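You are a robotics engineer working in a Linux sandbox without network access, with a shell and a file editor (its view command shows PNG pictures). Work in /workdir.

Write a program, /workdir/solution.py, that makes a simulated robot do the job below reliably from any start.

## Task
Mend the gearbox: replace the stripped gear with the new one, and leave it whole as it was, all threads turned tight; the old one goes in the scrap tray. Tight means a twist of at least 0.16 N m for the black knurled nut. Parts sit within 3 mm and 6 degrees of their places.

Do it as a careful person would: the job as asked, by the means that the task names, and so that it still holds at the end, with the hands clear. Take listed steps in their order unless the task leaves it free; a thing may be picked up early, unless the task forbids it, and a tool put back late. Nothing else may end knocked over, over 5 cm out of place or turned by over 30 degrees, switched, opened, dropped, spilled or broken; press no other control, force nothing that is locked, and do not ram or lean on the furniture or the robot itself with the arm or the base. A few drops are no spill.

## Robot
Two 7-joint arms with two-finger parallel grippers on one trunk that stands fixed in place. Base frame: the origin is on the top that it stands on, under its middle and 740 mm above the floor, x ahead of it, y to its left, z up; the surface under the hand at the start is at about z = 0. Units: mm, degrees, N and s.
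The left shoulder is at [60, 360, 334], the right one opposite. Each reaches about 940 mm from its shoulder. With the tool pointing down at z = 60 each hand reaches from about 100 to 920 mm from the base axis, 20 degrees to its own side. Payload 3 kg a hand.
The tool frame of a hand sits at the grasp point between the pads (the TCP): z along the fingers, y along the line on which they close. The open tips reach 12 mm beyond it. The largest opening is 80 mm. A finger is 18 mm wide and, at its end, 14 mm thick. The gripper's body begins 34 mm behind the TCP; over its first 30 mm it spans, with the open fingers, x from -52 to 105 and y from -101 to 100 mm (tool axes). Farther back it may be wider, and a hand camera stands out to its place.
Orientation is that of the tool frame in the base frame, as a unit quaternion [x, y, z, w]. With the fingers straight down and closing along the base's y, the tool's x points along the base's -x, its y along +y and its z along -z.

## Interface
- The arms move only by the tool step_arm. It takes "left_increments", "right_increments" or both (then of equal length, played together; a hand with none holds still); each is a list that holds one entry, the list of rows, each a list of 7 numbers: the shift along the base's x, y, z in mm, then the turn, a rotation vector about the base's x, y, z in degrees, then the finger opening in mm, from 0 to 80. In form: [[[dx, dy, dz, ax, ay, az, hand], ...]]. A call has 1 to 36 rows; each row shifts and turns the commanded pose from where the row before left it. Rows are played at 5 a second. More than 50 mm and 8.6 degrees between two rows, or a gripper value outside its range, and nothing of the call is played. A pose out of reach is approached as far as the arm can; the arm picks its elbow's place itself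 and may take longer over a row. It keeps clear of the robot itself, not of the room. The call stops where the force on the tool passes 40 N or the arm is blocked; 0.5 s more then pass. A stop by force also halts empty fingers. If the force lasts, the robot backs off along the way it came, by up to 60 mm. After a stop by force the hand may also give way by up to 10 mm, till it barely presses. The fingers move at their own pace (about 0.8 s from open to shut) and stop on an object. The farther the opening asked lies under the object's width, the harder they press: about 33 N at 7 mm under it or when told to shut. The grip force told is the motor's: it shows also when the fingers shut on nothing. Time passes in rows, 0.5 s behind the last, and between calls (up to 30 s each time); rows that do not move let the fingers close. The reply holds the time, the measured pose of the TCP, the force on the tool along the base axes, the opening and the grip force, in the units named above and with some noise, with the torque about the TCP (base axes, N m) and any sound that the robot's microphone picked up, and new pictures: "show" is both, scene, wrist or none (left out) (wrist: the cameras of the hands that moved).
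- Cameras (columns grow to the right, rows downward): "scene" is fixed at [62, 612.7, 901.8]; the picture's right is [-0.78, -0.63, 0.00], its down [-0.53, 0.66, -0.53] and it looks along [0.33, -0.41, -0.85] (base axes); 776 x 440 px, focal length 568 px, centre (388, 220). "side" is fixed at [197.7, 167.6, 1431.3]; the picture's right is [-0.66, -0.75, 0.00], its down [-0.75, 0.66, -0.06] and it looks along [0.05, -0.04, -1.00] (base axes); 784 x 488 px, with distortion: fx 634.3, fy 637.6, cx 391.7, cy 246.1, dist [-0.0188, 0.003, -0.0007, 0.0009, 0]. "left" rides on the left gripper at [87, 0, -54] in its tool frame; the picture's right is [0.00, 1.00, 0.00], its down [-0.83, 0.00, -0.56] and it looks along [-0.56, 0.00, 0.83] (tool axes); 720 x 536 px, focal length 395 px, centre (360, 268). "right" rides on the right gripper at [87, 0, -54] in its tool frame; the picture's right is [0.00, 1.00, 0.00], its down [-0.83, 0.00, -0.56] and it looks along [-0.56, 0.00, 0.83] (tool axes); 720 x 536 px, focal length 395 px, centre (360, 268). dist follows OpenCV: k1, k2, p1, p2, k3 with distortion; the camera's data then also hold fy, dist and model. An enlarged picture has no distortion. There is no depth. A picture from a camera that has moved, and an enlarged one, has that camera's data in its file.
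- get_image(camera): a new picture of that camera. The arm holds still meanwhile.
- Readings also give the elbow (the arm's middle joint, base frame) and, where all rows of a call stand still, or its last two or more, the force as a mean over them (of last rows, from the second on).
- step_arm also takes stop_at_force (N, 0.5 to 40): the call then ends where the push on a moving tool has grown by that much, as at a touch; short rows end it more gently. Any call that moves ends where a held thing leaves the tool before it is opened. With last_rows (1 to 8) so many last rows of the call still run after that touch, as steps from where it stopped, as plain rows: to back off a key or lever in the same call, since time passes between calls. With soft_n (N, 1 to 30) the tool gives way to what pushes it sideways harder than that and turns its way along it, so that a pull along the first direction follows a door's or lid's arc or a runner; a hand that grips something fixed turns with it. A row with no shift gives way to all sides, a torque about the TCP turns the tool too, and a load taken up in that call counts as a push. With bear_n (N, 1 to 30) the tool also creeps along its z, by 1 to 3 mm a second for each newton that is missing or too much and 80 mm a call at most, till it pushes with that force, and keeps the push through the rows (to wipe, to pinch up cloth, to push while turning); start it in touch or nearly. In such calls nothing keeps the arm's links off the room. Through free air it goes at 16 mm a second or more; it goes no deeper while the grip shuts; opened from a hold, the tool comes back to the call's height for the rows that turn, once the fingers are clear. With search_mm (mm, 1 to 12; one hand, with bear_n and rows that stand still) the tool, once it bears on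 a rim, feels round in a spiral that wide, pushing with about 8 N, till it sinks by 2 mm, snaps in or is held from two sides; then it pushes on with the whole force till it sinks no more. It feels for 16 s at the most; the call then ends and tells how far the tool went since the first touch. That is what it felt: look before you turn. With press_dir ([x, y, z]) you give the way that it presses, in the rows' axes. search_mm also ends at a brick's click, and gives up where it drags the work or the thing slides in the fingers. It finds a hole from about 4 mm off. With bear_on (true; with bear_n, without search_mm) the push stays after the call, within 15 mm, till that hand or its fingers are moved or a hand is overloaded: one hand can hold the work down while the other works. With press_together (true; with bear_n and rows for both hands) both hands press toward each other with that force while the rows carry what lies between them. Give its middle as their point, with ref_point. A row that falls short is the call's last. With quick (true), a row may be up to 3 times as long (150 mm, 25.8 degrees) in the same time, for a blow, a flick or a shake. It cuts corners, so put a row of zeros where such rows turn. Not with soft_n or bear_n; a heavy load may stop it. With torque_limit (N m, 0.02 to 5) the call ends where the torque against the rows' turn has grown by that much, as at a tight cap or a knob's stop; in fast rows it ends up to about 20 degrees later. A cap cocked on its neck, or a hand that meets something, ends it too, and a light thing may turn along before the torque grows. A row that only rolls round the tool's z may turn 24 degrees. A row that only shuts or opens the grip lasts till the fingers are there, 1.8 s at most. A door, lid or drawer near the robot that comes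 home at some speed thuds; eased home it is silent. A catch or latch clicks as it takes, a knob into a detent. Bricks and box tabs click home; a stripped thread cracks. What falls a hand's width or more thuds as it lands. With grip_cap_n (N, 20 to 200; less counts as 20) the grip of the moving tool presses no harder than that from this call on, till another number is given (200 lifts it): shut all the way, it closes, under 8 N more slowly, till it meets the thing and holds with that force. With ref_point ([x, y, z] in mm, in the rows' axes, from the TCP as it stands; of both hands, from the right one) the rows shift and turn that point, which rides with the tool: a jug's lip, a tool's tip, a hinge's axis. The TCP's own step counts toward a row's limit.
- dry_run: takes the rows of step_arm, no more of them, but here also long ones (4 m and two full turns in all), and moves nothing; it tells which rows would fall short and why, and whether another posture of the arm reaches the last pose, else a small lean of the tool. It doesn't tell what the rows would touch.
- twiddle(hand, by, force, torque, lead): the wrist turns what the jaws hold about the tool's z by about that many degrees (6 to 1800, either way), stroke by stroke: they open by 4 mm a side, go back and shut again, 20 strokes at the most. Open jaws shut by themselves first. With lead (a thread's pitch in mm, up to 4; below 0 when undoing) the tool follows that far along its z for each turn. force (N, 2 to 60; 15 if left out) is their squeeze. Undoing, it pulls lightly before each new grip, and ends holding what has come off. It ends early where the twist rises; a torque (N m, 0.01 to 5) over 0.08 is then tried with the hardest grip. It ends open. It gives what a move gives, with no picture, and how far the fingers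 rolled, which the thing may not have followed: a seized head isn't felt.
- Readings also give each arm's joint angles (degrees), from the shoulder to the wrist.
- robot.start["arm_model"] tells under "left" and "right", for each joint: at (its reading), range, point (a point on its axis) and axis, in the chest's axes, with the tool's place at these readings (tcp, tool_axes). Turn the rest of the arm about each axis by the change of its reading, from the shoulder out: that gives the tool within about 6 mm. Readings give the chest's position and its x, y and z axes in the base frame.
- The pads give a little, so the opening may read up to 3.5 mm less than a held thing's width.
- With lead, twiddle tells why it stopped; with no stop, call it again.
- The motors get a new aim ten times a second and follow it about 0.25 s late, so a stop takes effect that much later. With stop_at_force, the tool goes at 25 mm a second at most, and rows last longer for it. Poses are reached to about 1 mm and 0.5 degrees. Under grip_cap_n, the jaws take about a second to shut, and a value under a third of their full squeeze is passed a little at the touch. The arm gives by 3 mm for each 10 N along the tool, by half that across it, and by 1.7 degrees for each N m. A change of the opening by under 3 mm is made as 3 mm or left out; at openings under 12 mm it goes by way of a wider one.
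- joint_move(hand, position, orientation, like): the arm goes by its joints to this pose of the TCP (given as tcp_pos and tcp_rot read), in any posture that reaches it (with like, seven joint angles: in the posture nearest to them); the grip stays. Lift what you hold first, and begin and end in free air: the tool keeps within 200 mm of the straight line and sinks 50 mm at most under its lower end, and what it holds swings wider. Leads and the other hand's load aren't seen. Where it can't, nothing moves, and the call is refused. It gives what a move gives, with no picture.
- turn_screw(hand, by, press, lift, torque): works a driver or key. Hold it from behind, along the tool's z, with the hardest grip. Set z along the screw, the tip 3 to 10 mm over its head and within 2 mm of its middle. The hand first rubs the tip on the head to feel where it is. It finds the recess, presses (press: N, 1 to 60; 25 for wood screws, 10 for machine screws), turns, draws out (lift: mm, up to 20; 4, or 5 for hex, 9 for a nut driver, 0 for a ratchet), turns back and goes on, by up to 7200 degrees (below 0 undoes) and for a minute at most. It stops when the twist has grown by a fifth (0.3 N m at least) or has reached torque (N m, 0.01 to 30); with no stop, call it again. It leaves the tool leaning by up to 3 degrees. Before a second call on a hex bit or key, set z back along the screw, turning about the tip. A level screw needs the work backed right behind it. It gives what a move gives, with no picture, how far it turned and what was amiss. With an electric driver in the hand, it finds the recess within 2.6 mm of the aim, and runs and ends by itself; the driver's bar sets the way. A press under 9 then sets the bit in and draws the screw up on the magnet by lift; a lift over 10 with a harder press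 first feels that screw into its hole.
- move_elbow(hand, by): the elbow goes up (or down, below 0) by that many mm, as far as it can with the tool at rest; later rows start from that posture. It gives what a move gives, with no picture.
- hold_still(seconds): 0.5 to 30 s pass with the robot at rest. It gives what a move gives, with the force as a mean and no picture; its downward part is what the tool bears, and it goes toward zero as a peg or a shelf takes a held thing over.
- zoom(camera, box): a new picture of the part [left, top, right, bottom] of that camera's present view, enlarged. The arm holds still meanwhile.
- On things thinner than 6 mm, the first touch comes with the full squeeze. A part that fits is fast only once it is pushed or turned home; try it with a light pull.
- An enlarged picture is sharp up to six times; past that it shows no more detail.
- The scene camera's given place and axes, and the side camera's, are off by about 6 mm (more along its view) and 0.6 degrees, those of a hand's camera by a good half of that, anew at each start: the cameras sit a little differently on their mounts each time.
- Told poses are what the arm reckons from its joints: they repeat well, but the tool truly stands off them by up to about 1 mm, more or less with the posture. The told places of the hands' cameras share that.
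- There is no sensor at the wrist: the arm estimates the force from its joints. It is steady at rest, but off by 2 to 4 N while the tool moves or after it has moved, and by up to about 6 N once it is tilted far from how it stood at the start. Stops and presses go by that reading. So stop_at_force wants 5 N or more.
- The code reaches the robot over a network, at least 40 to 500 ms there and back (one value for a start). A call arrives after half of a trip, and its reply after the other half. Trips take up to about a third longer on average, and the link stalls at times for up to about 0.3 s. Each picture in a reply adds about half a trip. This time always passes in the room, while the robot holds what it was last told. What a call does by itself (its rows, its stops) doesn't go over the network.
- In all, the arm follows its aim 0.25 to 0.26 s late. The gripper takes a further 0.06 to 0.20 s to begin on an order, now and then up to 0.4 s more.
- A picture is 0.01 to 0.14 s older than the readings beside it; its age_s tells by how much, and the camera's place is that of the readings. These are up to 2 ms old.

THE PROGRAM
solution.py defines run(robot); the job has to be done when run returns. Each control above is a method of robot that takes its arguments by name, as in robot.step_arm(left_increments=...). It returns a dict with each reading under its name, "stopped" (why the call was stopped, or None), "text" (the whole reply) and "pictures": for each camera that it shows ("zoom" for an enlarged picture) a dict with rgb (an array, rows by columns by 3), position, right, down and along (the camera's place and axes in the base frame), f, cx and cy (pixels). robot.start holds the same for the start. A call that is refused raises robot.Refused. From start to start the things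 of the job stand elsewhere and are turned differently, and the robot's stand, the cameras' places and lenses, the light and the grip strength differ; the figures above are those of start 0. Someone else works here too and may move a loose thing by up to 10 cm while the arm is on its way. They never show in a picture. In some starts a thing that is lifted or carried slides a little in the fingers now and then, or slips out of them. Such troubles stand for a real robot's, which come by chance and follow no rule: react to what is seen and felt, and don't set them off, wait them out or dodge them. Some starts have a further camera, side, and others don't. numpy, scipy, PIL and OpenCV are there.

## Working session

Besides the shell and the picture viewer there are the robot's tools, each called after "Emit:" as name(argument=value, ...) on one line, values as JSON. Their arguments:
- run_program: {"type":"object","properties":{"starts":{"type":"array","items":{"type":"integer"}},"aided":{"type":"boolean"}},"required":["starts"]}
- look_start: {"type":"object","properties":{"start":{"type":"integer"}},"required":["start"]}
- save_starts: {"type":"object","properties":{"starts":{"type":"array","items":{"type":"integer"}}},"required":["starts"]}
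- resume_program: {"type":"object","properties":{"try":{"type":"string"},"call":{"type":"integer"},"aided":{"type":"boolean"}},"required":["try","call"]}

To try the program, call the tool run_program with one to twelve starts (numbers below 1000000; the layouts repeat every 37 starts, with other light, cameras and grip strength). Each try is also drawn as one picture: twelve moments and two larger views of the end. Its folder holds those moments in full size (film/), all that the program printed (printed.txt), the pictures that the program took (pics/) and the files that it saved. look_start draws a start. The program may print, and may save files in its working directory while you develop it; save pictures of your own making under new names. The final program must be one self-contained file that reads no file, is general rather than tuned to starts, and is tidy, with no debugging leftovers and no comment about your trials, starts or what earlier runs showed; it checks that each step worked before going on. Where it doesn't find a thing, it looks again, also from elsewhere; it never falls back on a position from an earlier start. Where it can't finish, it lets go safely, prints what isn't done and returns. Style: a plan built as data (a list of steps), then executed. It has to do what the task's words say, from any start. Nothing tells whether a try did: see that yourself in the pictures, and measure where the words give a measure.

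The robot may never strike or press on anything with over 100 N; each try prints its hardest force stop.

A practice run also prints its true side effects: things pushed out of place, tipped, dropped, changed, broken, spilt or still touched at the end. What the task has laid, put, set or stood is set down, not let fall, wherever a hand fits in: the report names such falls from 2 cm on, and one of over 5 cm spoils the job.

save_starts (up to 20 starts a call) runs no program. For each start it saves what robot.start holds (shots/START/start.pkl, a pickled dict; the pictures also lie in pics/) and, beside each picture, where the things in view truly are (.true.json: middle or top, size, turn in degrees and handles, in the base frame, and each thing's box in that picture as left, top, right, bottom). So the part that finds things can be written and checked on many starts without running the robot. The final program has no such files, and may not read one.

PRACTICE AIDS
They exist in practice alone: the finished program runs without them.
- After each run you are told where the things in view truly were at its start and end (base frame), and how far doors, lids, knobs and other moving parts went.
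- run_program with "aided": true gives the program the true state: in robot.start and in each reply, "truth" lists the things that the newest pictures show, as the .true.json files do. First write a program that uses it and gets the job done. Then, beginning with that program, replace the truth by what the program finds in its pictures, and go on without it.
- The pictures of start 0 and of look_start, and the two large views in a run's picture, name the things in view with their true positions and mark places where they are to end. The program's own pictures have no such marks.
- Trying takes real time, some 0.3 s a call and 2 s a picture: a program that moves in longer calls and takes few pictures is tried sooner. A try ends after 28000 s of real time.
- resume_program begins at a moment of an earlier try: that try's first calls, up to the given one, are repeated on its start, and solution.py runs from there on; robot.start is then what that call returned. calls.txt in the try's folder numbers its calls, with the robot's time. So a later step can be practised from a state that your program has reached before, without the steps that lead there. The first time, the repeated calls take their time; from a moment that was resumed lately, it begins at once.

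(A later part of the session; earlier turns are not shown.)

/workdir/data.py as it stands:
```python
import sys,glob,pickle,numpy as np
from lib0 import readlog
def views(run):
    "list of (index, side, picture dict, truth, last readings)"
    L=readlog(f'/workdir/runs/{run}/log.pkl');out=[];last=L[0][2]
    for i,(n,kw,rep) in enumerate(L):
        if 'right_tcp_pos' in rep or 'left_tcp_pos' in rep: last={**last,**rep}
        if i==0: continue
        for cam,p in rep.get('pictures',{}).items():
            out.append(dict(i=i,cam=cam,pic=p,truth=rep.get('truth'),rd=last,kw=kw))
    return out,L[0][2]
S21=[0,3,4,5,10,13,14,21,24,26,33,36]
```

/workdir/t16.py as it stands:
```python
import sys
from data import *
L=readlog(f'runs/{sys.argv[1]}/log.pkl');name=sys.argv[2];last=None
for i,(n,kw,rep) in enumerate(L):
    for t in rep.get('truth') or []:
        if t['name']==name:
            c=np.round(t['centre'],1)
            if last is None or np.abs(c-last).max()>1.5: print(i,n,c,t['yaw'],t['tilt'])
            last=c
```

Emit:
run_program(starts=[100,101,102,103,104,105,106,107,108,109,110,111], aided=true)

```text
start 100: the program ran to its end; ended at 1200 s after 526 calls; force stops 0; side effects: none; picture: runs/031_start100/film.png
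truly, at the start (base frame, mm): gearbox frame middle [309.0, -59.0, 72.0], turned -73.0 degrees; blue gear middle [296.0, -16.0, 85.0], turned -73.0 degrees; new gear middle [236.0, 209.0, 21.0], turned -15.0 degrees; green gear middle [314.0, -73.0, 103.0], turned -73.0 degrees; yellow output gear middle [322.0, -102.0, 119.0], turned -73.0 degrees; clear gear cover middle [309.0, -59.0, 120.0], turned -73.0 degrees; black knurled nut middle [285.0, 21.0, 132.0], turned -73.0 degrees; black knurled nut middle [333.0, -138.0, 132.0], turned -73.0 degrees; stripped gear middle [305.0, -44.0, 94.0], turned -73.0 degrees; scrap top [392.0, -349.0, 16.0], turned -91.0 degrees; scrap tray middle [392.0, -349.0, 25.0], turned -91.0 degrees; gearbox repair leaflet middle [616.0, -63.0, 133.0], turned -91.0 degrees; gearbox repair kit board middle [332.0, -53.0, 6.0], turned -91.0 degrees
truly, at the end (base frame, mm): gearbox frame middle [309.0, -58.0, 72.0], turned -73.0 degrees; blue gear middle [296.0, -16.0, 85.0], turned -73.0 degrees; new gear middle [305.0, -44.0, 94.0], turned -1.0 degrees; green gear middle [314.0, -73.0, 103.0], turned -36.0 degrees; yellow output gear middle [322.0, -101.0, 119.0], turned 10.0 degrees; clear gear cover middle [309.0, -58.0, 120.0], turned -73.0 degrees; black knurled nut middle [285.0, 21.0, 138.0], turned -100.0 degrees; black knurled nut middle [334.0, -138.0, 138.0], turned -101.0 degrees; stripped gear middle [393.0, -330.0, 25.0], turned -90.0 degrees; scrap top [392.0, -349.0, 16.0], turned -91.0 degrees; teal t-shirt middle [323.0, 427.0, 45.0], its own corners (two of the hem, then the upper outer ends) [[333.0, 421.0, 55.0], [339.0, 512.0, 1.0], [344.0, 443.0, 1.0], [203.0, 465.0, 1.0]], the middle of its top edge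 [288.0, 443.0, 4.0], 13% lying open
95 t221 set_down: stopped in row 17 (left hand): the held thing left the tool; the comma
259 stress new g l p0 rel-166 h20.8/0 gap6 room1
311 stress green l p0 rel0 h20.8/0 gap23 room3
359 stress yello l p15 rel89 h23/0 gap22 room3
393 stress cover l p15 rel-83 h12.8/0 gap17 room2
432 stress nut a l p-25 rel82 h14/0 gap22 room-0
483 stress nut a r p-15 rel140 h19.5/0 gap28 room3
real 2149 s

start 101: the program ran to its end; ended at 1241 s after 603 calls; force stops 0; side effects: none; picture: runs/031_start101/film.png
truly, at the start (base frame, mm): gearbox frame middle [338.0, 50.0, 72.0], turned -114.0 degrees; blue gear middle [356.0, 91.0, 85.0], turned -114.0 degrees; new gear middle [228.0, 249.0, 21.0], turned 150.0 degrees; green gear middle [332.0, 37.0, 103.0], turned -114.0 degrees; yellow output gear middle [319.0, 9.0, 119.0], turned -114.0 degrees; clear gear cover middle [338.0, 50.0, 120.0], turned -114.0 degrees; black knurled nut middle [371.0, 126.0, 132.0], turned -114.0 degrees; black knurled nut middle [304.0, -26.0, 132.0], turned -114.0 degrees; stripped gear middle [344.0, 64.0, 94.0], turned -114.0 degrees; scrap top [400.0, -197.0, 16.0], turned -89.0 degrees; gearbox repair leaflet middle [601.0, 75.0, 133.0], turned -90.0 degrees; scrap tray middle [400.0, -197.0, 25.0], turned -89.0 degrees; gearbox repair kit board middle [330.0, 97.0, 6.0], turned -89.0 degrees
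truly, at the end (base frame, mm): gearbox frame middle [338.0, 50.0, 72.0], turned -114.0 degrees; blue gear middle [356.0, 92.0, 85.0], turned -113.0 degrees; new gear middle [344.0, 64.0, 94.0], turned 138.0 degrees; green gear middle [332.0, 37.0, 103.0], turned -114.0 degrees; yellow output gear middle [320.0, 9.0, 119.0], turned -137.0 degrees; clear gear cover middle [338.0, 51.0, 120.0], turned -114.0 degrees; black knurled nut middle [371.0, 126.0, 138.0], turned 38.0 degrees; black knurled nut middle [305.0, -26.0, 138.0], turned -81.0 degrees; stripped gear middle [398.0, -200.0, 25.0], turned -126.0 degrees; scrap top [400.0, -201.0, 16.0], turned -88.0 degrees; teal t-shirt middle [322.0, 627.0, 45.0], its own corners (two of the hem, then the upper outer ends) [[333.0, 622.0, 55.0], [339.0, 712.0, 1.0], [343.0, 644.0, 1.0], [203.0, 666.0, 1.0]], the middle of its top edge [288.0, 643.0, 4.0], 13% lying open
259 stress new g r p-25 rel49 h20.8/0 gap99 room33
325 stress green r p0 rel23 h20.8/0 gap21 room-0
377 stress yello l p-15 rel169 h31/0 gap6 room4
413 stress cover l p0 rel47 h12.8/-80 gap4 room-0
427 t887 close_on: the fingers didn't get round the cover
440 t912 close_on: the fingers didn't get round the cover
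503 stress nut a r p28 rel0 h19.5/0 gap27 room3
558 stress nut a l p15 rel-51 h19.5/0 gap16 room-1
real 2249 s

start 102: the program ran to its end; ended at 1087 s after 523 calls; force stops 0; side effects: none; picture: runs/031_start102/film.png
truly, at the start (base frame, mm): gearbox frame middle [344.0, -14.0, 72.0], turned -131.0 degrees; blue gear middle [374.0, 20.0, 85.0], turned -131.0 degrees; new gear middle [237.0, 275.0, 21.0], turned 168.0 degrees; green gear middle [334.0, -25.0, 103.0], turned -131.0 degrees; yellow output gear middle [315.0, -48.0, 119.0], turned -131.0 degrees; clear gear cover middle [344.0, -14.0, 120.0], turned -131.0 degrees; black knurled nut middle [399.0, 49.0, 132.0], turned -131.0 degrees; black knurled nut middle [290.0, -77.0, 132.0], turned -131.0 degrees; stripped gear middle [354.0, -3.0, 94.0], turned -131.0 degrees; scrap top [396.0, -272.0, 16.0], turned -90.0 degrees; gearbox repair leaflet middle [604.0, 9.0, 133.0], turned -87.0 degrees; gearbox repair kit board middle [329.0, 22.0, 6.0], turned -90.0 degrees; scrap tray middle [396.0, -272.0, 25.0], turned -90.0 degrees
truly, at the end (base frame, mm): gearbox frame middle [344.0, -14.0, 72.0], turned -131.0 degrees; blue gear middle [373.0, 20.0, 85.0], turned -131.0 degrees; new gear middle [354.0, -3.0, 94.0], turned -23.0 degrees; green gear middle [334.0, -26.0, 103.0], turned 49.0 degrees; yellow output gear middle [314.0, -48.0, 119.0], turned -83.0 degrees; clear gear cover middle [343.0, -14.0, 120.0], turned -131.0 degrees; black knurled nut middle [398.0, 49.0, 138.0], turned -99.0 degrees; black knurled nut middle [290.0, -77.0, 138.0], turned 141.0 degrees; stripped gear middle [397.0, -272.0, 25.0], turned -128.0 degrees; scrap top [396.0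, -272.0, 16.0], turned -90.0 degrees; teal t-shirt middle [323.0, 527.0, 45.0], its own corners (two of the hem, then the upper outer ends) [[333.0, 521.0, 55.0], [339.0, 612.0, 1.0], [344.0, 543.0, 1.0], [203.0, 565.0, 1.0]], the middle of its top edge [288.0, 543.0, 4.0], 13% lying open
249 stress new g l p50 rel-82 h20.8/0 gap99 room18
263 t550 close_on: the fingers missed the new gear
321 stress green l p28 rel-68 h20.8/0 gap99 room26
356 stress yello r p40 rel-117 h31/0 gap5 room1
391 stress cover l p-15 rel88 h12.8/0 gap99 room33
431 stress nut a r p15 rel-16 h19.5/0 gap12 room-0
482 stress nut a r p15 rel-60 h14/0 gap26 room2
real 1993 s

start 103: the program ran to its end; ended at 1090 s after 464 calls; force stops 0; side effects: none; picture: runs/031_start103/film.png
truly, at the start (base frame, mm): gearbox frame middle [324.0, 31.0, 72.0], turned -109.0 degrees; blue gear middle [338.0, 74.0, 85.0], turned -109.0 degrees; new gear middle [283.0, 337.0, 21.0], turned -98.0 degrees; green gear middle [319.0, 17.0, 103.0], turned -109.0 degrees; yellow output gear middle [310.0, -11.0, 119.0], turned -109.0 degrees; clear gear cover middle [324.0, 31.0, 120.0], turned -109.0 degrees; black knurled nut middle [351.0, 110.0, 132.0], turned -109.0 degrees; black knurled nut middle [297.0, -47.0, 132.0], turned -109.0 degrees; stripped gear middle [329.0, 45.0, 94.0], turned -109.0 degrees; scrap top [397.0, -246.0, 16.0], turned -90.0 degrees; gearbox repair leaflet middle [603.0, 8.0, 133.0], turned -90.0 degrees; gearbox repair kit board middle [334.0, 49.0, 6.0], turned -90.0 degrees; scrap tray middle [397.0, -246.0, 25.0], turned -90.0 degrees
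truly, at the end (base frame, mm): gearbox frame middle [323.0, 31.0, 72.0], turned -109.0 degrees; blue gear middle [338.0, 73.0, 85.0], turned -109.0 degrees; new gear middle [328.0, 45.0, 94.0], turned -108.0 degrees; green gear middle [319.0, 17.0, 103.0], turned -109.0 degrees; yellow output gear middle [309.0, -12.0, 119.0], turned -156.0 degrees; clear gear cover middle [324.0, 31.0, 120.0], turned -109.0 degrees; black knurled nut middle [350.0, 109.0, 138.0], turned 74.0 degrees; black knurled nut middle [297.0, -48.0, 138.0], turned 103.0 degrees; stripped gear middle [398.0, -247.0, 25.0], turned -127.0 degrees; scrap top [398.0, -246.0, 16.0], turned -90.0 degrees; teal t-shirt middle [323.0, 527.0, 45.0], its own corners (two of the hem, then the upper outer ends) [[333.0, 521.0, 55.0], [339.0, 612.0, 1.0], [344.0, 543.0, 1.0], [203.0, 565.0, 1.0]], the middle of its top edge [288.0, 543.0, 4.0], 13% lying open
248 stress new g r p28 rel-21 h20.8/0 gap28 room2
288 t689 measure_camera: too few views of the gearbox
stress: too few views of the gearbox
319 stress yello r p0 rel146 h31/0 gap20 room0
354 t840 measure_camera: too few views of the gearbox
stress: too few views of the gearbox
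390 stress nut a r p15 rel-3 h14/0 gap14 room1
439 stress nut a r p0 rel68 h14/0 gap25 room-0
real 2111 s

start 104: the program ran to its end; ended at 1338 s after 587 calls; force stops 0; side effects: none; picture: runs/031_start104/film.png
truly, at the start (base frame, mm): gearbox frame middle [411.0, 37.0, 72.0], turned -87.0 degrees; blue gear middle [409.0, 82.0, 85.0], turned -87.0 degrees; new gear middle [223.0, 185.0, 21.0], turned 30.0 degrees; green gear middle [412.0, 22.0, 103.0], turned -87.0 degrees; yellow output gear middle [413.0, -8.0, 119.0], turned -87.0 degrees; clear gear cover middle [411.0, 37.0, 120.0], turned -87.0 degrees; black knurled nut middle [407.0, 119.0, 132.0], turned -87.0 degrees; black knurled nut middle [416.0, -46.0, 132.0], turned -87.0 degrees; stripped gear middle [410.0, 52.0, 94.0], turned -87.0 degrees; scrap top [412.0, -165.0, 16.0], turned -90.0 degrees; gearbox repair leaflet middle [615.0, 161.0, 133.0], turned -91.0 degrees; scrap tray middle [412.0, -165.0, 25.0], turned -90.0 degrees; gearbox repair kit board middle [347.0, 130.0, 6.0], turned -90.0 degrees; yellow cloth middle [310.0, -348.0, 20.0], its own corners [[200.0, -310.0, 1.0], [305.0, -362.0, 1.0], [354.0, -429.0, 1.0], [317.0, -285.0, 1.0]], 20% lying open
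truly, at the end (base frame, mm): gearbox frame middle [411.0, 36.0, 72.0], turned -87.0 degrees; blue gear middle [409.0, 81.0, 85.0], turned -87.0 degrees; new gear middle [411.0, 51.0, 94.0], turned 93.0 degrees; green gear middle [412.0, 21.0, 103.0], turned 93.0 degrees; yellow output gear middle [414.0, -9.0, 119.0], turned -99.0 degrees; clear gear cover middle [411.0, 36.0, 120.0], turned -87.0 degrees; black knurled nut middle [407.0, 119.0, 138.0], turned -54.0 degrees; black knurled nut middle [416.0, -47.0, 138.0], turned 35.0 degrees; stripped gear middle [412.0, -166.0, 25.0], turned -127.0 degrees; scrap top [412.0, -165.0, 16.0], turned -90.0 degrees; teal t-shirt middle [323.0, 627.0, 45.0], its own corners (two of the hem, then the upper outer ends) [[333.0, 621.0, 55.0], [339.0, 712.0, 1.0], [344.0, 643.0, 1.0], [203.0, 665.0, 1.0]], the middle of its top edge [288.0, 643.0, 4.0], 13% lying open
259 stress new g l p-25 rel-37 h20.8/0 gap5 room1
275 t635 set_down: stopped in row 1 (left hand): the held thing left the tool; the comman
287 t662 close_on: the fingers missed the new gear
314 t722 look_at_gearbox: stopped in row 3 (right hand): the held thing left the tool; the comma
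345 stress green l p28 rel-90 h20.8/0 gap20 room5
370 t854 fit: the green gear slid in the fingers
398 stress yello r p28 rel94 h23/0 gap20 room1
433 stress cover l p-25 rel-84 h12.8/0 gap7 room1
447 t1026 close_on: the fingers didn't get round the cover
497 stress nut a l p-25 rel-48 h19.5/0 gap16 room1
545 stress nut a r p-25 rel-40 h19.5/0 gap21 room0
real 2350 s

start 105: the program ran to its end; ended at 1447 s after 623 calls; force stops 0; side effects: none; picture: runs/031_start105/film.png
truly, at the start (base frame, mm): gearbox frame middle [306.0, -22.0, 72.0], turned -78.0 degrees; blue gear middle [296.0, 22.0, 85.0], turned -78.0 degrees; new gear middle [228.0, 211.0, 21.0], turned -167.0 degrees; green gear middle [309.0, -37.0, 103.0], turned -78.0 degrees; yellow output gear middle [315.0, -66.0, 119.0], turned -78.0 degrees; clear gear cover middle [306.0, -22.0, 120.0], turned -78.0 degrees; black knurled nut middle [288.0, 59.0, 132.0], turned -78.0 degrees; black knurled nut middle [323.0, -103.0, 132.0], turned -78.0 degrees; stripped gear middle [302.0, -8.0, 94.0], turned -78.0 degrees; scrap top [388.0, -337.0, 16.0], turned -91.0 degrees; gearbox repair leaflet middle [590.0, -78.0, 133.0], turned -90.0 degrees; scrap tray middle [388.0, -337.0, 25.0], turned -91.0 degrees; gearbox repair kit board middle [328.0, -41.0, 6.0], turned -91.0 degrees
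truly, at the end (base frame, mm): gearbox frame middle [306.0, -21.0, 72.0], turned -78.0 degrees; blue gear middle [296.0, 22.0, 85.0], turned -78.0 degrees; new gear middle [303.0, -7.0, 94.0], turned 174.0 degrees; green gear middle [309.0, -36.0, 103.0], turned -6.0 degrees; yellow output gear middle [315.0, -65.0, 119.0], turned -139.0 degrees; clear gear cover middle [306.0, -21.0, 120.0], turned -78.0 degrees; black knurled nut middle [289.0, 60.0, 138.0], turned -77.0 degrees; black knurled nut middle [323.0, -103.0, 138.0], turned -136.0 degrees; stripped gear middle [392.0, -331.0, 25.0], turned -128.0 degrees; scrap top [389.0, -337.0, 16.0], turned -91.0 degrees; teal t-shirt middle [323.0, 427.0, 45.0], its own corners (two of the hem, then the upper outer ends) [[333.0, 421.0, 55.0], [339.0, 512.0, 1.0], [344.0, 443.0, 1.0], [203.0, 465.0, 1.0]], the middle of its top edge [288.0, 443.0, 4.0], 13% lying open
260 stress new g r p0 rel139 h20.8/0 gap3 room-0
300 t707 fit: the new gear slid in the fingers
329 stress green l p0 rel-3 h20.8/0 gap20 room3
383 stress yello l p0 rel-104 h31/0 gap4 room4
398 t936 set_down: stopped in row 21 (left hand): the held thing left the tool; the comma
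435 stress cover r p50 rel-26 h12.8/0 gap6 room3
468 t1096 take: stopped in row 4 (left hand): the held thing left the tool; the comman
507 stress nut a r p-15 rel-89 h14/0 gap7 room2
547 t1286 fit: the nut at the motor's end slid in the fingers
573 stress nut a l p40 rel-12 h19.5/0 gap28 room3
real 3026 s

start 106: the program ran to its end; ended at 1258 s after 544 calls; force stops 1, the hardest at 40 N; side effects: none; picture: runs/031_start106/film.png
truly, at the start (base frame, mm): gearbox frame middle [362.0, 139.0, 72.0], turned -100.0 degrees; blue gear middle [370.0, 184.0, 85.0], turned -100.0 degrees; new gear middle [230.0, 182.0, 21.0], turned -65.0 degrees; green gear middle [360.0, 125.0, 103.0], turned -100.0 degrees; yellow output gear middle [354.0, 95.0, 119.0], turned -100.0 degrees; clear gear cover middle [362.0, 139.0, 120.0], turned -100.0 degrees; black knurled nut middle [377.0, 221.0, 132.0], turned -100.0 degrees; black knurled nut middle [348.0, 58.0, 132.0], turned -100.0 degrees; stripped gear middle [365.0, 154.0, 94.0], turned -100.0 degrees; scrap top [378.0, -184.0, 16.0], turned -91.0 degrees; gearbox repair leaflet middle [605.0, 168.0, 133.0], turned -91.0 degrees; teal t-shirt middle [323.0, 627.0, 45.0], its own corners (two of the hem, then the upper outer ends) [[333.0, 621.0, 55.0], [339.0, 712.0, 1.0], [344.0, 643.0, 1.0], [203.0, 665.0, 1.0]], the middle of its top edge [288.0, 643.0, 4.0], 13% lying open
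truly, at the end (base frame, mm): gearbox frame middle [362.0, 139.0, 72.0], turned -100.0 degrees; blue gear middle [370.0, 183.0, 85.0], turned -100.0 degrees; new gear middle [365.0, 154.0, 94.0], turned -28.0 degrees; green gear middle [359.0, 125.0, 103.0], turned 79.0 degrees; yellow output gear middle [354.0, 95.0, 119.0], turned -88.0 degrees; clear gear cover middle [362.0, 140.0, 120.0], turned -100.0 degrees; black knurled nut middle [377.0, 221.0, 138.0], turned -9.0 degrees; black knurled nut middle [347.0, 58.0, 138.0], turned -69.0 degrees; stripped gear middle [376.0, -184.0, 25.0], turned -130.0 degrees; scrap top [378.0, -184.0, 16.0], turned -91.0 degrees; teal t-shirt middle [323.0, 627.0, 45.0], its own corners (two of the hem, then the upper outer ends) [[333.0, 621.0, 55.0], [339.0, 712.0, 1.0], [344.0, 643.0, 1.0], [203.0, 665.0, 1.0]], the middle of its top edge [288.0, 643.0, 4.0], 13% lying open
232 stress new g r p0 rel-2 h20.8/0 gap23 room1
284 stress green r p15 rel-176 h20.8/0 gap27 room-0
321 stress yello r p-25 rel-11 h23/0 gap13 room0
381 stress cover l p40 rel-23 h12.8/-30 gap25 room1
450 stress nut a l p-25 rel73 h19.5/0 gap14 room1
501 stress nut a l p-25 rel73 h19.5/0 gap18 room5
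real 2264 s

start 107: the program ran to its end; ended at 643 s after 252 calls; force stops 0; side effects: none; picture: runs/031_start107/film.png
truly, at the start (base frame, mm): gearbox frame middle [369.0, -70.0, 72.0], turned -96.0 degrees; blue gear middle [373.0, -25.0, 85.0], turned -96.0 degrees; new gear middle [232.0, 279.0, 21.0], turned -7.0 degrees; green gear middle [367.0, -85.0, 103.0], turned -96.0 degrees; yellow output gear middle [364.0, -115.0, 119.0], turned -96.0 degrees; clear gear cover middle [369.0, -70.0, 120.0], turned -96.0 degrees; black knurled nut middle [377.0, 13.0, 132.0], turned -96.0 degrees; black knurled nut middle [360.0, -152.0, 132.0], turned -96.0 degrees; stripped gear middle [370.0, -55.0, 94.0], turned -96.0 degrees; scrap top [376.0, -286.0, 16.0], turned -93.0 degrees; scrap tray middle [376.0, -286.0, 25.0], turned -93.0 degrees; gearbox repair leaflet middle [614.0, 25.0, 133.0], turned -90.0 degrees; yellow cloth middle [310.0, -448.0, 20.0], its own corners [[201.0, -410.0, 1.0], [306.0, -462.0, 1.0], [354.0, -529.0, 1.0], [317.0, -385.0, 1.0]], 20% lying open; gearbox repair kit board middle [327.0, 12.0, 6.0], turned -93.0 degrees
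truly, at the end (base frame, mm): gearbox frame middle [368.0, -70.0, 72.0], turned -96.0 degrees; blue gear middle [373.0, -25.0, 85.0], turned -96.0 degrees; new gear middle [270.0, 16.0, 21.0], turned -120.0 degrees; green gear middle [237.0, -185.0, 21.0], turned -108.0 degrees; yellow output gear middle [266.0, -51.0, 27.0], turned -3.0 degrees; clear gear cover middle [358.0, 145.0, 16.0], turned -138.0 degrees; black knurled nut middle [414.0, 278.0, 20.0], turned -93.0 degrees; black knurled nut middle [225.0, -105.0, 20.0], turned -123.0 degrees; stripped gear middle [378.0, -285.0, 25.0], turned -130.0 degrees; scrap top [376.0, -286.0, 16.0], turned -93.0 degrees; teal t-shirt middle [322.0, 527.0, 45.0], its own corners (two of the hem, then the upper outer ends) [[333.0, 522.0, 55.0], [339.0, 612.0, 1.0], [343.0, 544.0, 1.0], [203.0, 566.0, 1.0]], the middle of its top edge [288.0, 543.0, 4.0], 13% lying open
248 t631 close_on: the fingers missed the new gear
stress: the fingers missed the new gear
249 t634 recover: the left arm doesn't reach that far
STOP stress the new gear the left arm doesn't reach that far
real 1343 s

start 108: the program ran to its end; ended at 1120 s after 553 calls; force stops 0; side effects: none; picture: runs/031_start108/film.png
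truly, at the start (base frame, mm): gearbox frame middle [374.0, 93.0, 72.0], turned -96.0 degrees; blue gear middle [378.0, 138.0, 85.0], turned -96.0 degrees; new gear middle [234.0, 115.0, 21.0], turned 53.0 degrees; green gear middle [372.0, 78.0, 103.0], turned -96.0 degrees; yellow output gear middle [369.0, 48.0, 119.0], turned -96.0 degrees; clear gear cover middle [374.0, 93.0, 120.0], turned -96.0 degrees; black knurled nut middle [382.0, 176.0, 132.0], turned -96.0 degrees; black knurled nut middle [365.0, 11.0, 132.0], turned -96.0 degrees; stripped gear middle [375.0, 108.0, 94.0], turned -96.0 degrees; scrap top [364.0, -183.0, 16.0], turned -95.0 degrees; scrap tray middle [364.0, -183.0, 25.0], turned -95.0 degrees; gearbox repair leaflet middle [612.0, 152.0, 133.0], turned -89.0 degrees; yellow cloth middle [310.0, -348.0, 20.0], its own corners [[200.0, -310.0, 1.0], [305.0, -362.0, 1.0], [354.0, -429.0, 1.0], [317.0, -285.0, 1.0]], 20% lying open; gearbox repair kit board middle [323.0, 117.0, 6.0], turned -95.0 degrees; teal t-shirt middle [323.0, 627.0, 45.0], its own corners (two of the hem, then the upper outer ends) [[333.0, 621.0, 55.0], [339.0, 712.0, 1.0], [344.0, 643.0, 1.0], [203.0, 665.0, 1.0]], the middle of its top edge [288.0, 643.0, 4.0], 13% lying open
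truly, at the end (base frame, mm): gearbox frame middle [373.0, 93.0, 72.0], turned -96.0 degrees; blue gear middle [378.0, 137.0, 85.0], turned -96.0 degrees; new gear middle [375.0, 108.0, 94.0], turned 84.0 degrees; green gear middle [371.0, 78.0, 103.0], turned -96.0 degrees; yellow output gear middle [368.0, 48.0, 119.0], turned -109.0 degrees; clear gear cover middle [373.0, 93.0, 120.0], turned -96.0 degrees; black knurled nut middle [382.0, 175.0, 138.0], turned 114.0 degrees; black knurled nut middle [364.0, 10.0, 138.0], turned 26.0 degrees; stripped gear middle [363.0, -182.0, 25.0], turned -131.0 degrees; scrap top [364.0, -183.0, 16.0], turned -95.0 degrees; teal t-shirt middle [323.0, 627.0, 45.0], its own corners (two of the hem, then the upper outer ends) [[333.0, 621.0, 55.0], [339.0, 712.0, 1.0], [344.0, 643.0, 1.0], [203.0, 665.0, 1.0]], the middle of its top edge [288.0, 643.0, 4.0], 13% lying open
149 t308 set_down: stopped in row 15 (right hand): the held thing left the tool; the comm
231 stress new g r p-25 rel-89 h20.8/0 gap8 room2
286 t581 measure_camera: too few views of the gearbox
stress: too few views of the gearbox
304 t623 fit: the green gear slid in the fingers
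313 t639 look_at_gearbox: stopped in row 4 (right hand): the held thing left the tool; the comma
360 stress yello r p-15 rel110 h23/0 gap24 room4
394 stress cover r p0 rel1 h12.8/0 gap11 room-1
421 t856 take: stopped in row 5 (right hand): the held thing left the tool; the comma
459 stress nut a r p0 rel-169 h16/0 gap28 room3
511 stress nut a r p0 rel-32 h19.5/0 gap29 room3
real 2157 s

start 109: the program ran to its end; ended at 1068 s after 530 calls; force stops 0; side effects: none; picture: runs/031_start109/film.png
truly, at the start (base frame, mm): gearbox frame middle [386.0, 145.0, 72.0], turned -88.0 degrees; blue gear middle [384.0, 190.0, 85.0], turned -88.0 degrees; new gear middle [221.0, 207.0, 21.0], turned -103.0 degrees; green gear middle [386.0, 130.0, 103.0], turned -88.0 degrees; yellow output gear middle [387.0, 100.0, 119.0], turned -88.0 degrees; clear gear cover middle [386.0, 145.0, 120.0], turned -88.0 degrees; black knurled nut middle [382.0, 228.0, 132.0], turned -88.0 degrees; black knurled nut middle [389.0, 62.0, 132.0], turned -88.0 degrees; stripped gear middle [385.0, 160.0, 94.0], turned -88.0 degrees; scrap top [418.0, -144.0, 16.0], turned -88.0 degrees; gearbox repair leaflet middle [614.0, 116.0, 133.0], turned -89.0 degrees; gearbox repair kit board middle [341.0, 148.0, 6.0], turned -88.0 degrees; scrap tray middle [418.0, -144.0, 25.0], turned -88.0 degrees; teal t-shirt middle [323.0, 627.0, 45.0], its own corners (two of the hem, then the upper outer ends) [[333.0, 621.0, 55.0], [339.0, 712.0, 1.0], [344.0, 643.0, 1.0], [203.0, 665.0, 1.0]], the middle of its top edge [288.0, 643.0, 4.0], 13% lying open
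truly, at the end (base frame, mm): gearbox frame middle [386.0, 144.0, 72.0], turned -88.0 degrees; blue gear middle [384.0, 189.0, 85.0], turned -88.0 degrees; new gear middle [385.0, 159.0, 94.0], turned 164.0 degrees; green gear middle [387.0, 129.0, 103.0], turned 164.0 degrees; yellow output gear middle [387.0, 99.0, 119.0], turned -88.0 degrees; clear gear cover middle [386.0, 145.0, 120.0], turned -88.0 degrees; black knurled nut middle [383.0, 227.0, 138.0], turned -87.0 degrees; black knurled nut middle [389.0, 61.0, 138.0], turned 153.0 degrees; stripped gear middle [418.0, -144.0, 25.0], turned -125.0 degrees; scrap top [418.0, -144.0, 16.0], turned -88.0 degrees; teal t-shirt middle [323.0, 627.0, 45.0], its own corners (two of the hem, then the upper outer ends) [[333.0, 621.0, 55.0], [339.0, 712.0, 1.0], [344.0, 643.0, 1.0], [203.0, 665.0, 1.0]], the middle of its top edge [288.0, 643.0, 4.0], 13% lying open
247 t525 close_on: the fingers missed the new gear
stress: the fingers missed the new gear
319 stress green l p-15 rel168 h20.8/0 gap26 room-1
363 stress yello r p-25 rel-28 h31/0 gap26 room0
397 stress cover r p15 rel18 h12.8/30 gap3 room3
440 stress nut a l p28 rel86 h14/0 gap29 room1
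490 stress nut a r p-15 rel-1 h14/0 gap28 room4
real 2099 s

start 110: the program ran to its end; ended at 1134 s after 524 calls; force stops 0; side effects: none; picture: runs/031_start110/film.png
truly, at the start (base frame, mm): gearbox frame middle [254.0, 101.0, 72.0], turned -95.0 degrees; blue gear middle [258.0, 146.0, 85.0], turned -95.0 degrees; new gear middle [249.0, 367.0, 21.0], turned 87.0 degrees; green gear middle [252.0, 86.0, 103.0], turned -95.0 degrees; yellow output gear middle [250.0, 56.0, 119.0], turned -95.0 degrees; clear gear cover middle [254.0, 101.0, 120.0], turned -95.0 degrees; black knurled nut middle [261.0, 184.0, 132.0], turned -95.0 degrees; black knurled nut middle [246.0, 19.0, 132.0], turned -95.0 degrees; stripped gear middle [255.0, 116.0, 94.0], turned -95.0 degrees; scrap top [380.0, -196.0, 16.0], turned -88.0 degrees; gearbox repair leaflet middle [604.0, -14.0, 133.0], turned -90.0 degrees; teal t-shirt middle [322.0, 577.0, 45.0], its own corners (two of the hem, then the upper outer ends) [[333.0, 572.0, 55.0], [339.0, 662.0, 1.0], [343.0, 594.0, 1.0], [203.0, 616.0, 1.0]], the middle of its top edge [288.0, 593.0, 4.0], 13% lying open; scrap tray middle [380.0, -196.0, 25.0], turned -88.0 degrees; gearbox repair kit board middle [306.0, 97.0, 6.0], turned -88.0 degrees
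truly, at the end (base frame, mm): gearbox frame middle [254.0, 101.0, 72.0], turned -95.0 degrees; blue gear middle [258.0, 145.0, 85.0], turned -94.0 degrees; new gear middle [255.0, 116.0, 94.0], turned 49.0 degrees; green gear middle [252.0, 86.0, 103.0], turned -59.0 degrees; yellow output gear middle [250.0, 56.0, 119.0], turned -35.0 degrees; clear gear cover middle [254.0, 101.0, 120.0], turned -95.0 degrees; black knurled nut middle [261.0, 184.0, 138.0], turned -93.0 degrees; black knurled nut middle [247.0, 18.0, 138.0], turned 116.0 degrees; stripped gear middle [379.0, -196.0, 25.0], turned -138.0 degrees; scrap top [380.0, -196.0, 16.0], turned -88.0 degrees; teal t-shirt middle [322.0, 577.0, 45.0], its own corners (two of the hem, then the upper outer ends) [[333.0, 572.0, 55.0], [339.0, 662.0, 1.0], [343.0, 594.0, 1.0], [203.0, 616.0, 1.0]], the middle of its top edge [288.0, 593.0, 4.0], 13% lying open
241 t527 draw_off: stopped in row 13 (right hand): the held thing left the tool; the comm
272 stress new g r p-15 rel47 h20.8/0 gap9 room-1
323 stress green r p-25 rel160 h20.8/0 gap18 room1
375 stress yello r p0 rel87 h23/0 gap5 room2
409 stress cover r p0 rel14 h12.8/-55 gap10 room1
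448 stress nut a r p-25 rel-54 h19.5/0 gap99 room16
483 stress nut a l p0 rel-137 h14/0 gap22 room2
real 2179 s

start 111: the program ran to its end; ended at 1144 s after 558 calls; force stops 0; side effects: none; picture: runs/031_start111/film.png
truly, at the start (base frame, mm): gearbox frame middle [377.0, 104.0, 72.0], turned -70.0 degrees; blue gear middle [361.0, 146.0, 85.0], turned -70.0 degrees; new gear middle [242.0, 415.0, 21.0], turned -9.0 degrees; green gear middle [382.0, 90.0, 103.0], turned -70.0 degrees; yellow output gear middle [392.0, 62.0, 119.0], turned -70.0 degrees; clear gear cover middle [377.0, 104.0, 120.0], turned -70.0 degrees; black knurled nut middle [349.0, 182.0, 132.0], turned -70.0 degrees; black knurled nut middle [405.0, 26.0, 132.0], turned -70.0 degrees; stripped gear middle [372.0, 118.0, 94.0], turned -70.0 degrees; scrap top [416.0, -145.0, 16.0], turned -90.0 degrees; scrap tray middle [416.0, -145.0, 25.0], turned -90.0 degrees; gearbox repair leaflet middle [618.0, 189.0, 133.0], turned -89.0 degrees; teal t-shirt middle [322.0, 627.0, 45.0], its own corners (two of the hem, then the upper outer ends) [[333.0, 622.0, 55.0], [339.0, 712.0, 1.0], [343.0, 644.0, 1.0], [203.0, 666.0, 1.0]], the middle of its top edge [288.0, 643.0, 4.0], 13% lying open; gearbox repair kit board middle [350.0, 150.0, 6.0], turned -90.0 degrees
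truly, at the end (base frame, mm): gearbox frame middle [377.0, 103.0, 72.0], turned -70.0 degrees; blue gear middle [362.0, 146.0, 85.0], turned -70.0 degrees; new gear middle [294.0, 215.0, 27.0], turned 9.0 degrees; green gear middle [322.0, 362.0, 21.0], turned -75.0 degrees; yellow output gear middle [266.0, 233.0, 27.0], turned -75.0 degrees; clear gear cover middle [280.0, -61.0, 16.0], turned -90.0 degrees; black knurled nut middle [433.0, 275.0, 20.0], turned 60.0 degrees; black knurled nut middle [243.0, 91.0, 20.0], turned -180.0 degrees; stripped gear middle [416.0, -146.0, 25.0], turned -128.0 degrees; scrap top [416.0, -145.0, 16.0], turned -90.0 degrees; teal t-shirt middle [322.0, 627.0, 45.0], its own corners (two of the hem, then the upper outer ends) [[333.0, 622.0, 55.0], [339.0, 712.0, 1.0], [343.0, 644.0, 1.0], [203.0, 666.0, 1.0]], the middle of its top edge [288.0, 643.0, 4.0], 13% lying open
14 t25 measure_camera: too few views of the gearbox
270 stress new g r p0 rel27 h13/0 gap18 room-1
286 t703 set_down: the new gear found no firm stand
288 t710 set_down: stopped in row 18 (right hand): the held thing left the tool; the comm
357 t818 find: the new gear isn't where a hand gets at it
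425 t928 find: the new gear isn't where a hand gets at it
487 t1025 find: the new gear isn't where a hand gets at it
555 t1141 find: the new gear isn't where a hand gets at it
STOP fit the new gear the new gear isn't where a hand gets at it
real 2053 s
```

```bash
cd /workdir; awk '$1>=262 && $1<=296' runs/031_start111/trace.txt | cut -c1-190; python3 t16.py 031_start111 "new gear" | tail -22
```

```text
 262  633.0    . r join  p [354.1, 290.0, 214.6] F [0.2, -0.1, 1.0] Mz -0.08 op 79.7 [ 64  36   2  84  -1  60 -74]  
 263  634.5    . r step [  0.2  -0.5 -49.6   0.2] p [354.5, 288.4, 165.5] F [0.3, 0.5, -0.6] Mz 0.06 op 79.7   
 264  634.5    glimpse new gear [354.3 289.5  12. ] 14 -> (0.87, [354.3 289.5  12.    0. ])
 264  634.5    sight new gear [354.3 289.5  12.    0. ] -> (0.73, [355.2 289.6  12.    8.7])
 264  634.5    choose_grasp new gear <right y141 p0 h13/0>
 264  634.5    choose_grasp  -> <right y141 p0 h13/0>
 264  634.5   find  -> <right y141 p0 h13/0>
 264  634.5   close_on new gear [355.2 289.6  12.    8.7] <right y141 p0 h13/0>
 265  636.5    . r step [-0.6  1.3  0.  -0.2] p [354.0, 290.7, 165.5] F [1.6, -0.6, -0.7] Mz -0.03 op 61.7   
 266  642.5    . r step [   1.2   -1.1 -115.5    0. ] 11.0 p [354.0, 290.3, 50.4] F [0.8, -0.5, 2.1] Mz 0.16 op 61.7   
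 267  646.2    . r step [  1.2  -0.7 -25.4  -0.2] 8.0 p [355.4, 289.2, 24.8] F [-0.3, -0.1, 1.6] Mz 0.04 op 61.7   
 268  648.3    . r step [0. 0. 0. 0.] p [355.2, 289.2, 25.0] F [-0.1, -1.7, 3.5] Mz 0.1 op 46.8   
 269  648.3    sight new gear [356.  289.3  11.6   8.7] True -> (0.68, [354.6 290.7  11.6   8.8])
 270  651.3   . r step [  0.    0.  160.4   0. ] p [355.8, 289.2, 184.7] F [1.5, 0.8, 0.3] Mz 0.0 op 46.8   
 270  651.3  set_down [346.7 -59.3  12. ] 73.67
 271  655.1   . r step [  -9.2 -348.8    0.3  -66.6] p [345.4, -59.9, 184.2] F [2.4, 2.5, -0.1] Mz 0.07 op 46.8   
 272  662.4   . r step [   1.2    0.3 -150.2    0. ] 11.0 p [346.0, -59.9, 35.9] F [1.1, 2.4, 2.7] Mz -0.01 op 46.8   
 273  666.2   . r step [  0.6   0.3 -16.9   0. ] 7.0 p [346.2, -60.6, 24.8] F [2.0, 0.3, 2.6] Mz 0.09 op 46.8  ose now lies on the row's line, as far along as the tool got 
 274  667.5   . r step [0.  0.  1.2 0. ] p [346.2, -60.4, 25.8] F [1.0, 1.4, -0.3] Mz 0.0 op 46.8   
 274  667.5   release 
 275  669.0    . r step [0. 0. 0. 0.] p [346.2, -60.4, 25.7] F [1.1, 1.1, 0.0] Mz -0.01 op 54.7   
 276  671.3   . r step [  0.    0.  159.3   0. ] p [345.9, -60.3, 186.0] F [1.5, 1.0, -1.6] Mz 0.06 op 54.7   
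 276  671.3  fit new gear
 276  671.3   take_upright new gear right
 276  671.3    take new gear
 276  671.3     find new gear
 276  671.3      choose_grasp new gear
 276  671.3      choose_grasp  -> <right y86 p0 h20.8/0>
 277  673.0      . r step [  0.4   0.2 -21.   12.4] p [345.7, -60.2, 164.3] F [0.8, -0.5, 2.7] Mz 0.19 op 79.7   
 278  673.0      glimpse new gear [346.3 -60.1  12. ] 14 -> (0.87, [348.3 -60.1  12.    0. ])
 278  673.0      sight new gear [348.3 -60.1  12.    0. ] -> (0.70, [347.2 -59.7  12.   14.3])
 278  673.0      choose_grasp new gear <right y86 p0 h20.8/0>
 278  673.0      choose_grasp  -> <right y86 p0 h20.8/0>
 278  673.0     find  -> <right y86 p0 h20.8/0>
 278  673.0     close_on new gear [347.2 -59.7  12.   14.3] <right y86 p0 h20.8/0>
 279  675.5      . r step [0.7 1.2 0.  0.1] p [346.7, -58.9, 164.1] F [1.2, -0.1, 0.6] Mz 0.11 op 33.8   
 280  681.3      . r step [   0.5   -0.8 -114.1    0. ] 11.0 p [347.1, -58.7, 49.6] F [-0.5, 0.9, 1.3] Mz 0.15 op 33.8   
 281  684.2      . r step [  0.1  -1.  -16.8   0.2] 8.0 p [346.6, -59.2, 32.4] F [0.8, 1.7, 1.2] Mz -0.01 op 33.8   
 282  685.9      . r step [0. 0. 0. 0.] p [346.6, -59.3, 32.4] F [0.3, 1.4, 1.4] Mz -0.01 op 16.0   
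 283  688.2     . r step [  0.    0.  152.6   0. ] p [346.9, -59.8, 184.5] F [0.6, 1.1, -1.9] Mz 0.06 op 16.0   
 283  688.2    free_spot right
 283  688.2    free_spot  -> ([346. 282.  12.], 255.00)
 283  688.2    set_down [346. 282.  12.] 255.00
 284  694.0     . r step [ -1.  341.5   0.5 168.4] p [347.3, 281.6, 184.5] F [1.3, -0.4, 1.1] Mz 0.03 op 15.6   
 285  701.0     . r step [  -1.4    0.1 -143.1    0. ] 11.0 p [346.4, 281.6, 42.9] F [0.8, 1.0, 2.6] Mz 0.06 op 15.6   
 286  703.3     . r step [ -0.5   0.1 -16.5   0. ] 7.0 p [346.5, 281.2, 39.5] F [-0.2, 0.1, 1.5] Mz 0.07 op 15.6  ose now lies on the row's line, as far along as the tool got 
 286  703.3     TROUBLE in set_down : the new gear found no firm stand
 286  703.3  recover 
 287  705.5   . r step [  0.    0.  145.5   0. ] p [346.9, 280.6, 184.9] F [0.2, 2.0, -1.1] Mz 0.02 op 15.6   
 287  705.5  fit new gear
 287  705.5   take_upright new gear right
 287  705.5    take new gear
 287  705.5    free_spot right
 287  705.5    free_spot  -> ([242. 154.  12.], 0.00)
 287  705.5    set_down [242. 154.  12.] 0.00
 288  710.1     . r step [-104.6 -126.6    0.1 -254.8] p [288.6, 211.1, 185.1] F [2.4, 2.5, 0.1] Mz 0.16 op 0.0  ng left the tool; the commanded pose is now the measured one heard: thud
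 288  710.1     TROUBLE in set_down : stopped in row 18 (right hand): the held thing left the tool; the commanded pose is now the measured one
 288  710.1  recover 
 288  710.1   locate new gear
 288  710.1    scan new gear ()
 289  711.5     . r step [ 0.   0.  29.9  0. ] p [288.7, 211.2, 214.9] F [0.1, 0.8, -1.1] Mz -0.07 op 0.0   
 290  715.0     . r join  p [330.0, 49.9, 520.0] F [1.1, 2.9, -1.1] Mz 0.16 op 0.0 [ 73  -6 -20  97  10  98  54]  
 291  715.0     glimpse new gear [354. 154.  12.] (200.00, 410.00) -> (0.66, [296. 220.  12.   0.])
 291  715.0    scan  -> [296. 220.  12.   0.]
 291  715.0  fit new gear
 291  715.0   take_upright new gear right
 291  715.0    take new gear
 291  715.0     find new gear
 291  715.0      choose_grasp new gear
 291  715.0      scan new gear ([296. 220.  12.   0.])
 292  717.4       . r join  p [330.0, 50.0, 520.0] F [1.4, 3.2, -1.1] Mz 0.16 op 0.0 [ 73  -6 -20  97  10  98  54]  
 293  717.4       glimpse new gear [354. 154.  12.] (200.00, 410.00) -> (0.43, [ 382. -108.   12.    0.])
 294  720.1       . r join  p [350.1, -120.2, 470.3] F [-0.5, 1.4, 1.4] Mz 0.11 op 0.0 [ 45 -23  -6 120   2  97  19]  
 295  720.1       glimpse new gear [354. 154.  12.] (200.00, 410.00) -> (0.42, [ 458. -182.   12.    0.])
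 296  723.2       . r join  p [360.4, 160.3, 470.3] F [1.6, -0.1, 1.0] Mz 0.02 op 0.0 [ 52  17   6  74   7 101  39]  
0 start [242. 415.  21.] -9.0 0
32 step_arm [242. 415. 170.] -9.0 0
33 step_arm [354. 289. 171.] 45.0 1
34 step_arm [353. 289.  32.] 45.0 1
35 step_arm [354. 290.  21.] 45.0 0
36 step_arm [354. 289.  23.] 45.0 0
37 step_arm [354. 289.  21.] 45.0 0
270 step_arm [355. 290. 181.] 45.0 0
271 step_arm [345. -59. 180.] -22.0 0
272 step_arm [346. -59.  32.] -22.0 0
273 step_arm [346. -60.  21.] -22.0 0
283 step_arm [347. -61. 173.] -22.0 0
284 step_arm [347. 282. 166.] 147.0 0
285 step_arm [346. 282.  24.] 147.0 0
286 step_arm [346. 282.  21.] 147.0 0
287 step_arm [347. 282. 166.] 147.0 0
288 step_arm [294. 215.  27.] 9.0 15
```

```bash
cd /workdir; awk '$1>=238' runs/031_start107/trace.txt | cut -c1-220; echo; awk '$1>=3 && $1<=22' runs/031_start111/trace.txt | cut -c1-160
```

```text
 238  606.8    . l step [0.  0.  1.2 0. ] p [376.6, -285.6, 29.4] F [0.2, -0.7, 0.6] Mz 0.0 op 46.7   
 238  606.8    release 
 239  608.4     . l step [0. 0. 0. 0.] p [376.6, -285.6, 29.4] F [0.2, -0.6, 0.8] Mz -0.02 op 54.8   
 240  610.7    . l step [  0.    0.  155.6   0. ] p [376.3, -285.8, 185.2] F [-0.1, 0.7, 1.6] Mz -0.1 op 54.8   
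 240  610.7  take new gear
 240  610.7   find new gear
 241  612.1    . l step [ 0.   0.  29.8  0. ] p [376.0, -286.1, 214.3] F [0.1, 0.2, -0.2] Mz -0.2 op 79.8   
 242  616.2    . l join  p [239.7, 23.2, 214.8] F [0.8, 0.0, 0.6] Mz -0.06 op 79.8 [ 52 -24   9 169 -35  14  60]  
 243  617.8    . l step [  0.1  -0.3 -49.8   0.1] p [240.0, 21.8, 165.4] F [-0.2, 1.5, 1.9] Mz -0.06 op 79.8   
 244  617.8    glimpse new gear [239.8  22.9  12. ] 14 -> (0.86, [239.8  22.9  12.    0. ])
 244  617.8    sight new gear [239.8  22.9  12.    0. ] -> (0.72, [239.2  22.5  12.   26.7])
 244  617.8   find  -> <left y-33 p-25 h20.8/0>
 244  617.8   close_on new gear [239.2  22.5  12.   26.7] <left y-33 p-25 h20.8/0>
 245  620.6    . l step [-0.6  0.4  0.   0.2] p [239.8, 23.3, 165.2] F [-0.9, 1.0, 2.0] Mz -0.02 op 33.9   
 246  626.7    . l step [  -0.6   -0.8 -115.2    0. ] 11.0 p [239.3, 22.8, 49.9] F [0.3, 0.7, 0.8] Mz -0.16 op 33.9   
 247  629.5    . l step [ -0.1  -0.3 -14.4  -0.2] 8.0 p [239.1, 22.4, 35.7] F [0.2, 0.6, 0.7] Mz 0.0 op 33.9   
 248  631.3    . l step [0. 0. 0. 0.] p [239.2, 22.4, 35.6] F [-0.1, -0.1, 0.9] Mz 0.03 op 0.0   
 248  631.3    TROUBLE in close_on : the fingers missed the new gear
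 248  631.3  recover 
 249  633.5   . l step [  0.    0.  149.4   0. ] p [239.8, 22.4, 136.1] F [0.0, 0.7, 0.6] Mz 0.03 op 0.0   left hand out of reach, approached as far as the arm can: row 4 (row 4: the arm would meet the robot's body; shor
 249  633.5   TROUBLE in recover : the left arm doesn't reach that far
 249  633.5  withdraw 
 249  633.5   recover 
 250  635.6    . l step [ 0.   0.  48.9  0. ] p [239.6, 23.1, 185.4] F [-0.3, 0.9, 0.9] Mz -0.16 op 0.0   
 251  637.1   . l step [ 0.   0.  29.6  0. ] p [239.5, 22.9, 215.1] F [0.2, 1.0, 0.2] Mz -0.21 op 0.0   
 252  642.7   . l join  p [379.6, 600.3, 450.2] F [0.6, 1.2, 0.1] Mz -0.09 op 0.0 [-37 -29   0 130   0  79 -37]  

   3    3.9   read_overview 
   3    3.9    glimpse new gear [354. 154.  12.] (200.00, 410.00) -> (0.84, [250. 418.  12.   0.])
   3    3.9   read_overview  -> True
   3    3.9  bring_within_reach new gear
   3    3.9   choose_grasp new gear
   3    3.9   choose_grasp  -> <left y0 p40 h20.8/0>
   3    3.9   take new gear
   3    3.9    find new gear
   3    3.9     choose_grasp new gear
   3    3.9     choose_grasp  -> <left y0 p40 h20.8/0>
   4    9.3     . r join  p [340.3, -350.1, 699.8] F [1.2, 1.5, 0.2] Mz 0.14 op 80.1 [  2 -32   0  93   0 120   2]  
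   4    9.3     measure_camera left
   5   12.5      . l join  p [381.0, 103.7, 269.8] F [0.7, -1.1, 0.6] Mz 0.13 op 80.1 [ 33  -1   5 127   0  84   0]  
   6   12.5      sight_gearbox [381.5 104.    0.  290. ] 18 3 [-12.  -8.  -4.   0.   4.   8.  12.] -> [375.  108.5  -1.2 289.7]
   7   15.2      . l join  p [375.3, 108.3, 249.5] F [-1.8, 1.5, 1.2] Mz -0.12 op 80.1 [ 37  -5  10 136 -20  73 -32]  
   8   15.2      sight_gearbox [375.  108.5  -0.  289.7] 18 3 [-12.  -8.  -4.   0.   4.   8.  12.] -> [379.  108.5  -1.6 289.7]
   9   18.6      . l join  p [379.5, 108.1, 249.9] F [-3.4, -1.7, 1.0] Mz 0.14 op 80.1 [ 42  -5 -12 136  19  73  32]  
  10   18.6      sight_gearbox [379.  108.5  -0.  289.7] 18 3 [-12.  -8.  -4.   0.   4.   8.  12.] -> [372.4 104.8  -1.4 289.7]
  11   21.4      . l join  p [403.5, 143.5, 230.5] F [-3.9, -1.8, -1.2] Mz -0.01 op 80.1 [ 43   8  -9 123  -2  89  -5]  
  12   21.4      sight_gearbox [372.4 104.8  -0.  289.7] 18 3 [-12.  -8.  -4.   0.   4.   8.  12.] -> None
  12   21.4      sight_gearbox [372.4 104.8  -0.  289.7] 130 45 [-8.  0.  8.] -> None
  13   25.3      . l join  p [340.8, 65.5, 229.9] F [-0.6, 0.0, -0.2] Mz 0.14 op 80.1 [ 37   8   8 123   2  89   5]  
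  14   25.3      sight_gearbox [372.4 104.8  -0.  289.7] 18 3 [-12.  -8.  -4.   0.   4.   8.  12.] -> None
  14   25.3      sight_gearbox [372.4 104.8  -0.  289.7] 130 45 [-8.  0.  8.] -> None
  14   25.3      TROUBLE in measure_camera : too few views of the gearbox
  14   25.3  recover 
  14   25.3  bring_within_reach new gear
  14   25.3   choose_grasp new gear
  14   25.3   choose_grasp  -> <left y0 p40 h20.8/0>
  14   25.3   take new gear
  14   25.3    find new gear
  14   25.3     choose_grasp new gear
  14   25.3     choose_grasp  -> <left y0 p40 h20.8/0>
  14   25.3     measure_camera left
  15   29.7      . l join  p [372.4, 105.1, 270.0] F [-1.3, -0.9, -0.6] Mz 0.05 op 80.1 [ 34  -2   5 128   0  84   0]  
  16   29.7      sight_gearbox [372.4 104.8  -0.  289.7] 18 3 [-12.  -8.  -4.   0.   4.   8.  12.] -> [375.  108.3  -1.1 289.7]
  17   32.4      . l join  p [374.8, 108.7, 250.3] F [0.4, 0.1, -0.1] Mz 0.15 op 80.1 [ 38  -6   9 136 -19  73 -33]  
  18   32.4      sight_gearbox [375.  108.3  -0.  289.7] 18 3 [-12.  -8.  -4.   0.   4.   8.  12.] -> [379.  108.8  -1.5 289.7]
  19   35.8      . l join  p [379.0, 109.0, 249.8] F [-2.6, -0.5, 0.1] Mz 0.15 op 80.1 [ 43  -5 -14 136  19  73  33]  
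  20   35.8      sight_gearbox [379.  108.8  -0.  289.7] 18 3 [-12.  -8.  -4.   0.   4.   8.  12.] -> [372.4 105.   -1.3 289.7]
  21   38.6      . l join  p [404.4, 143.3, 230.3] F [-1.0, -0.2, 1.8] Mz 0.1 op 80.1 [ 44   8 -10 123  -2  89  -5]  
  22   38.6      sight_gearbox [372.4 105.   -0.  289.7] 18 3 [-12.  -8.  -4.   0.   4.   8.  12.] -> None
  22   38.6      sight_gearbox [372.4 105.   -0.  289.7] 130 45 [-8.  0.  8.] -> None
```

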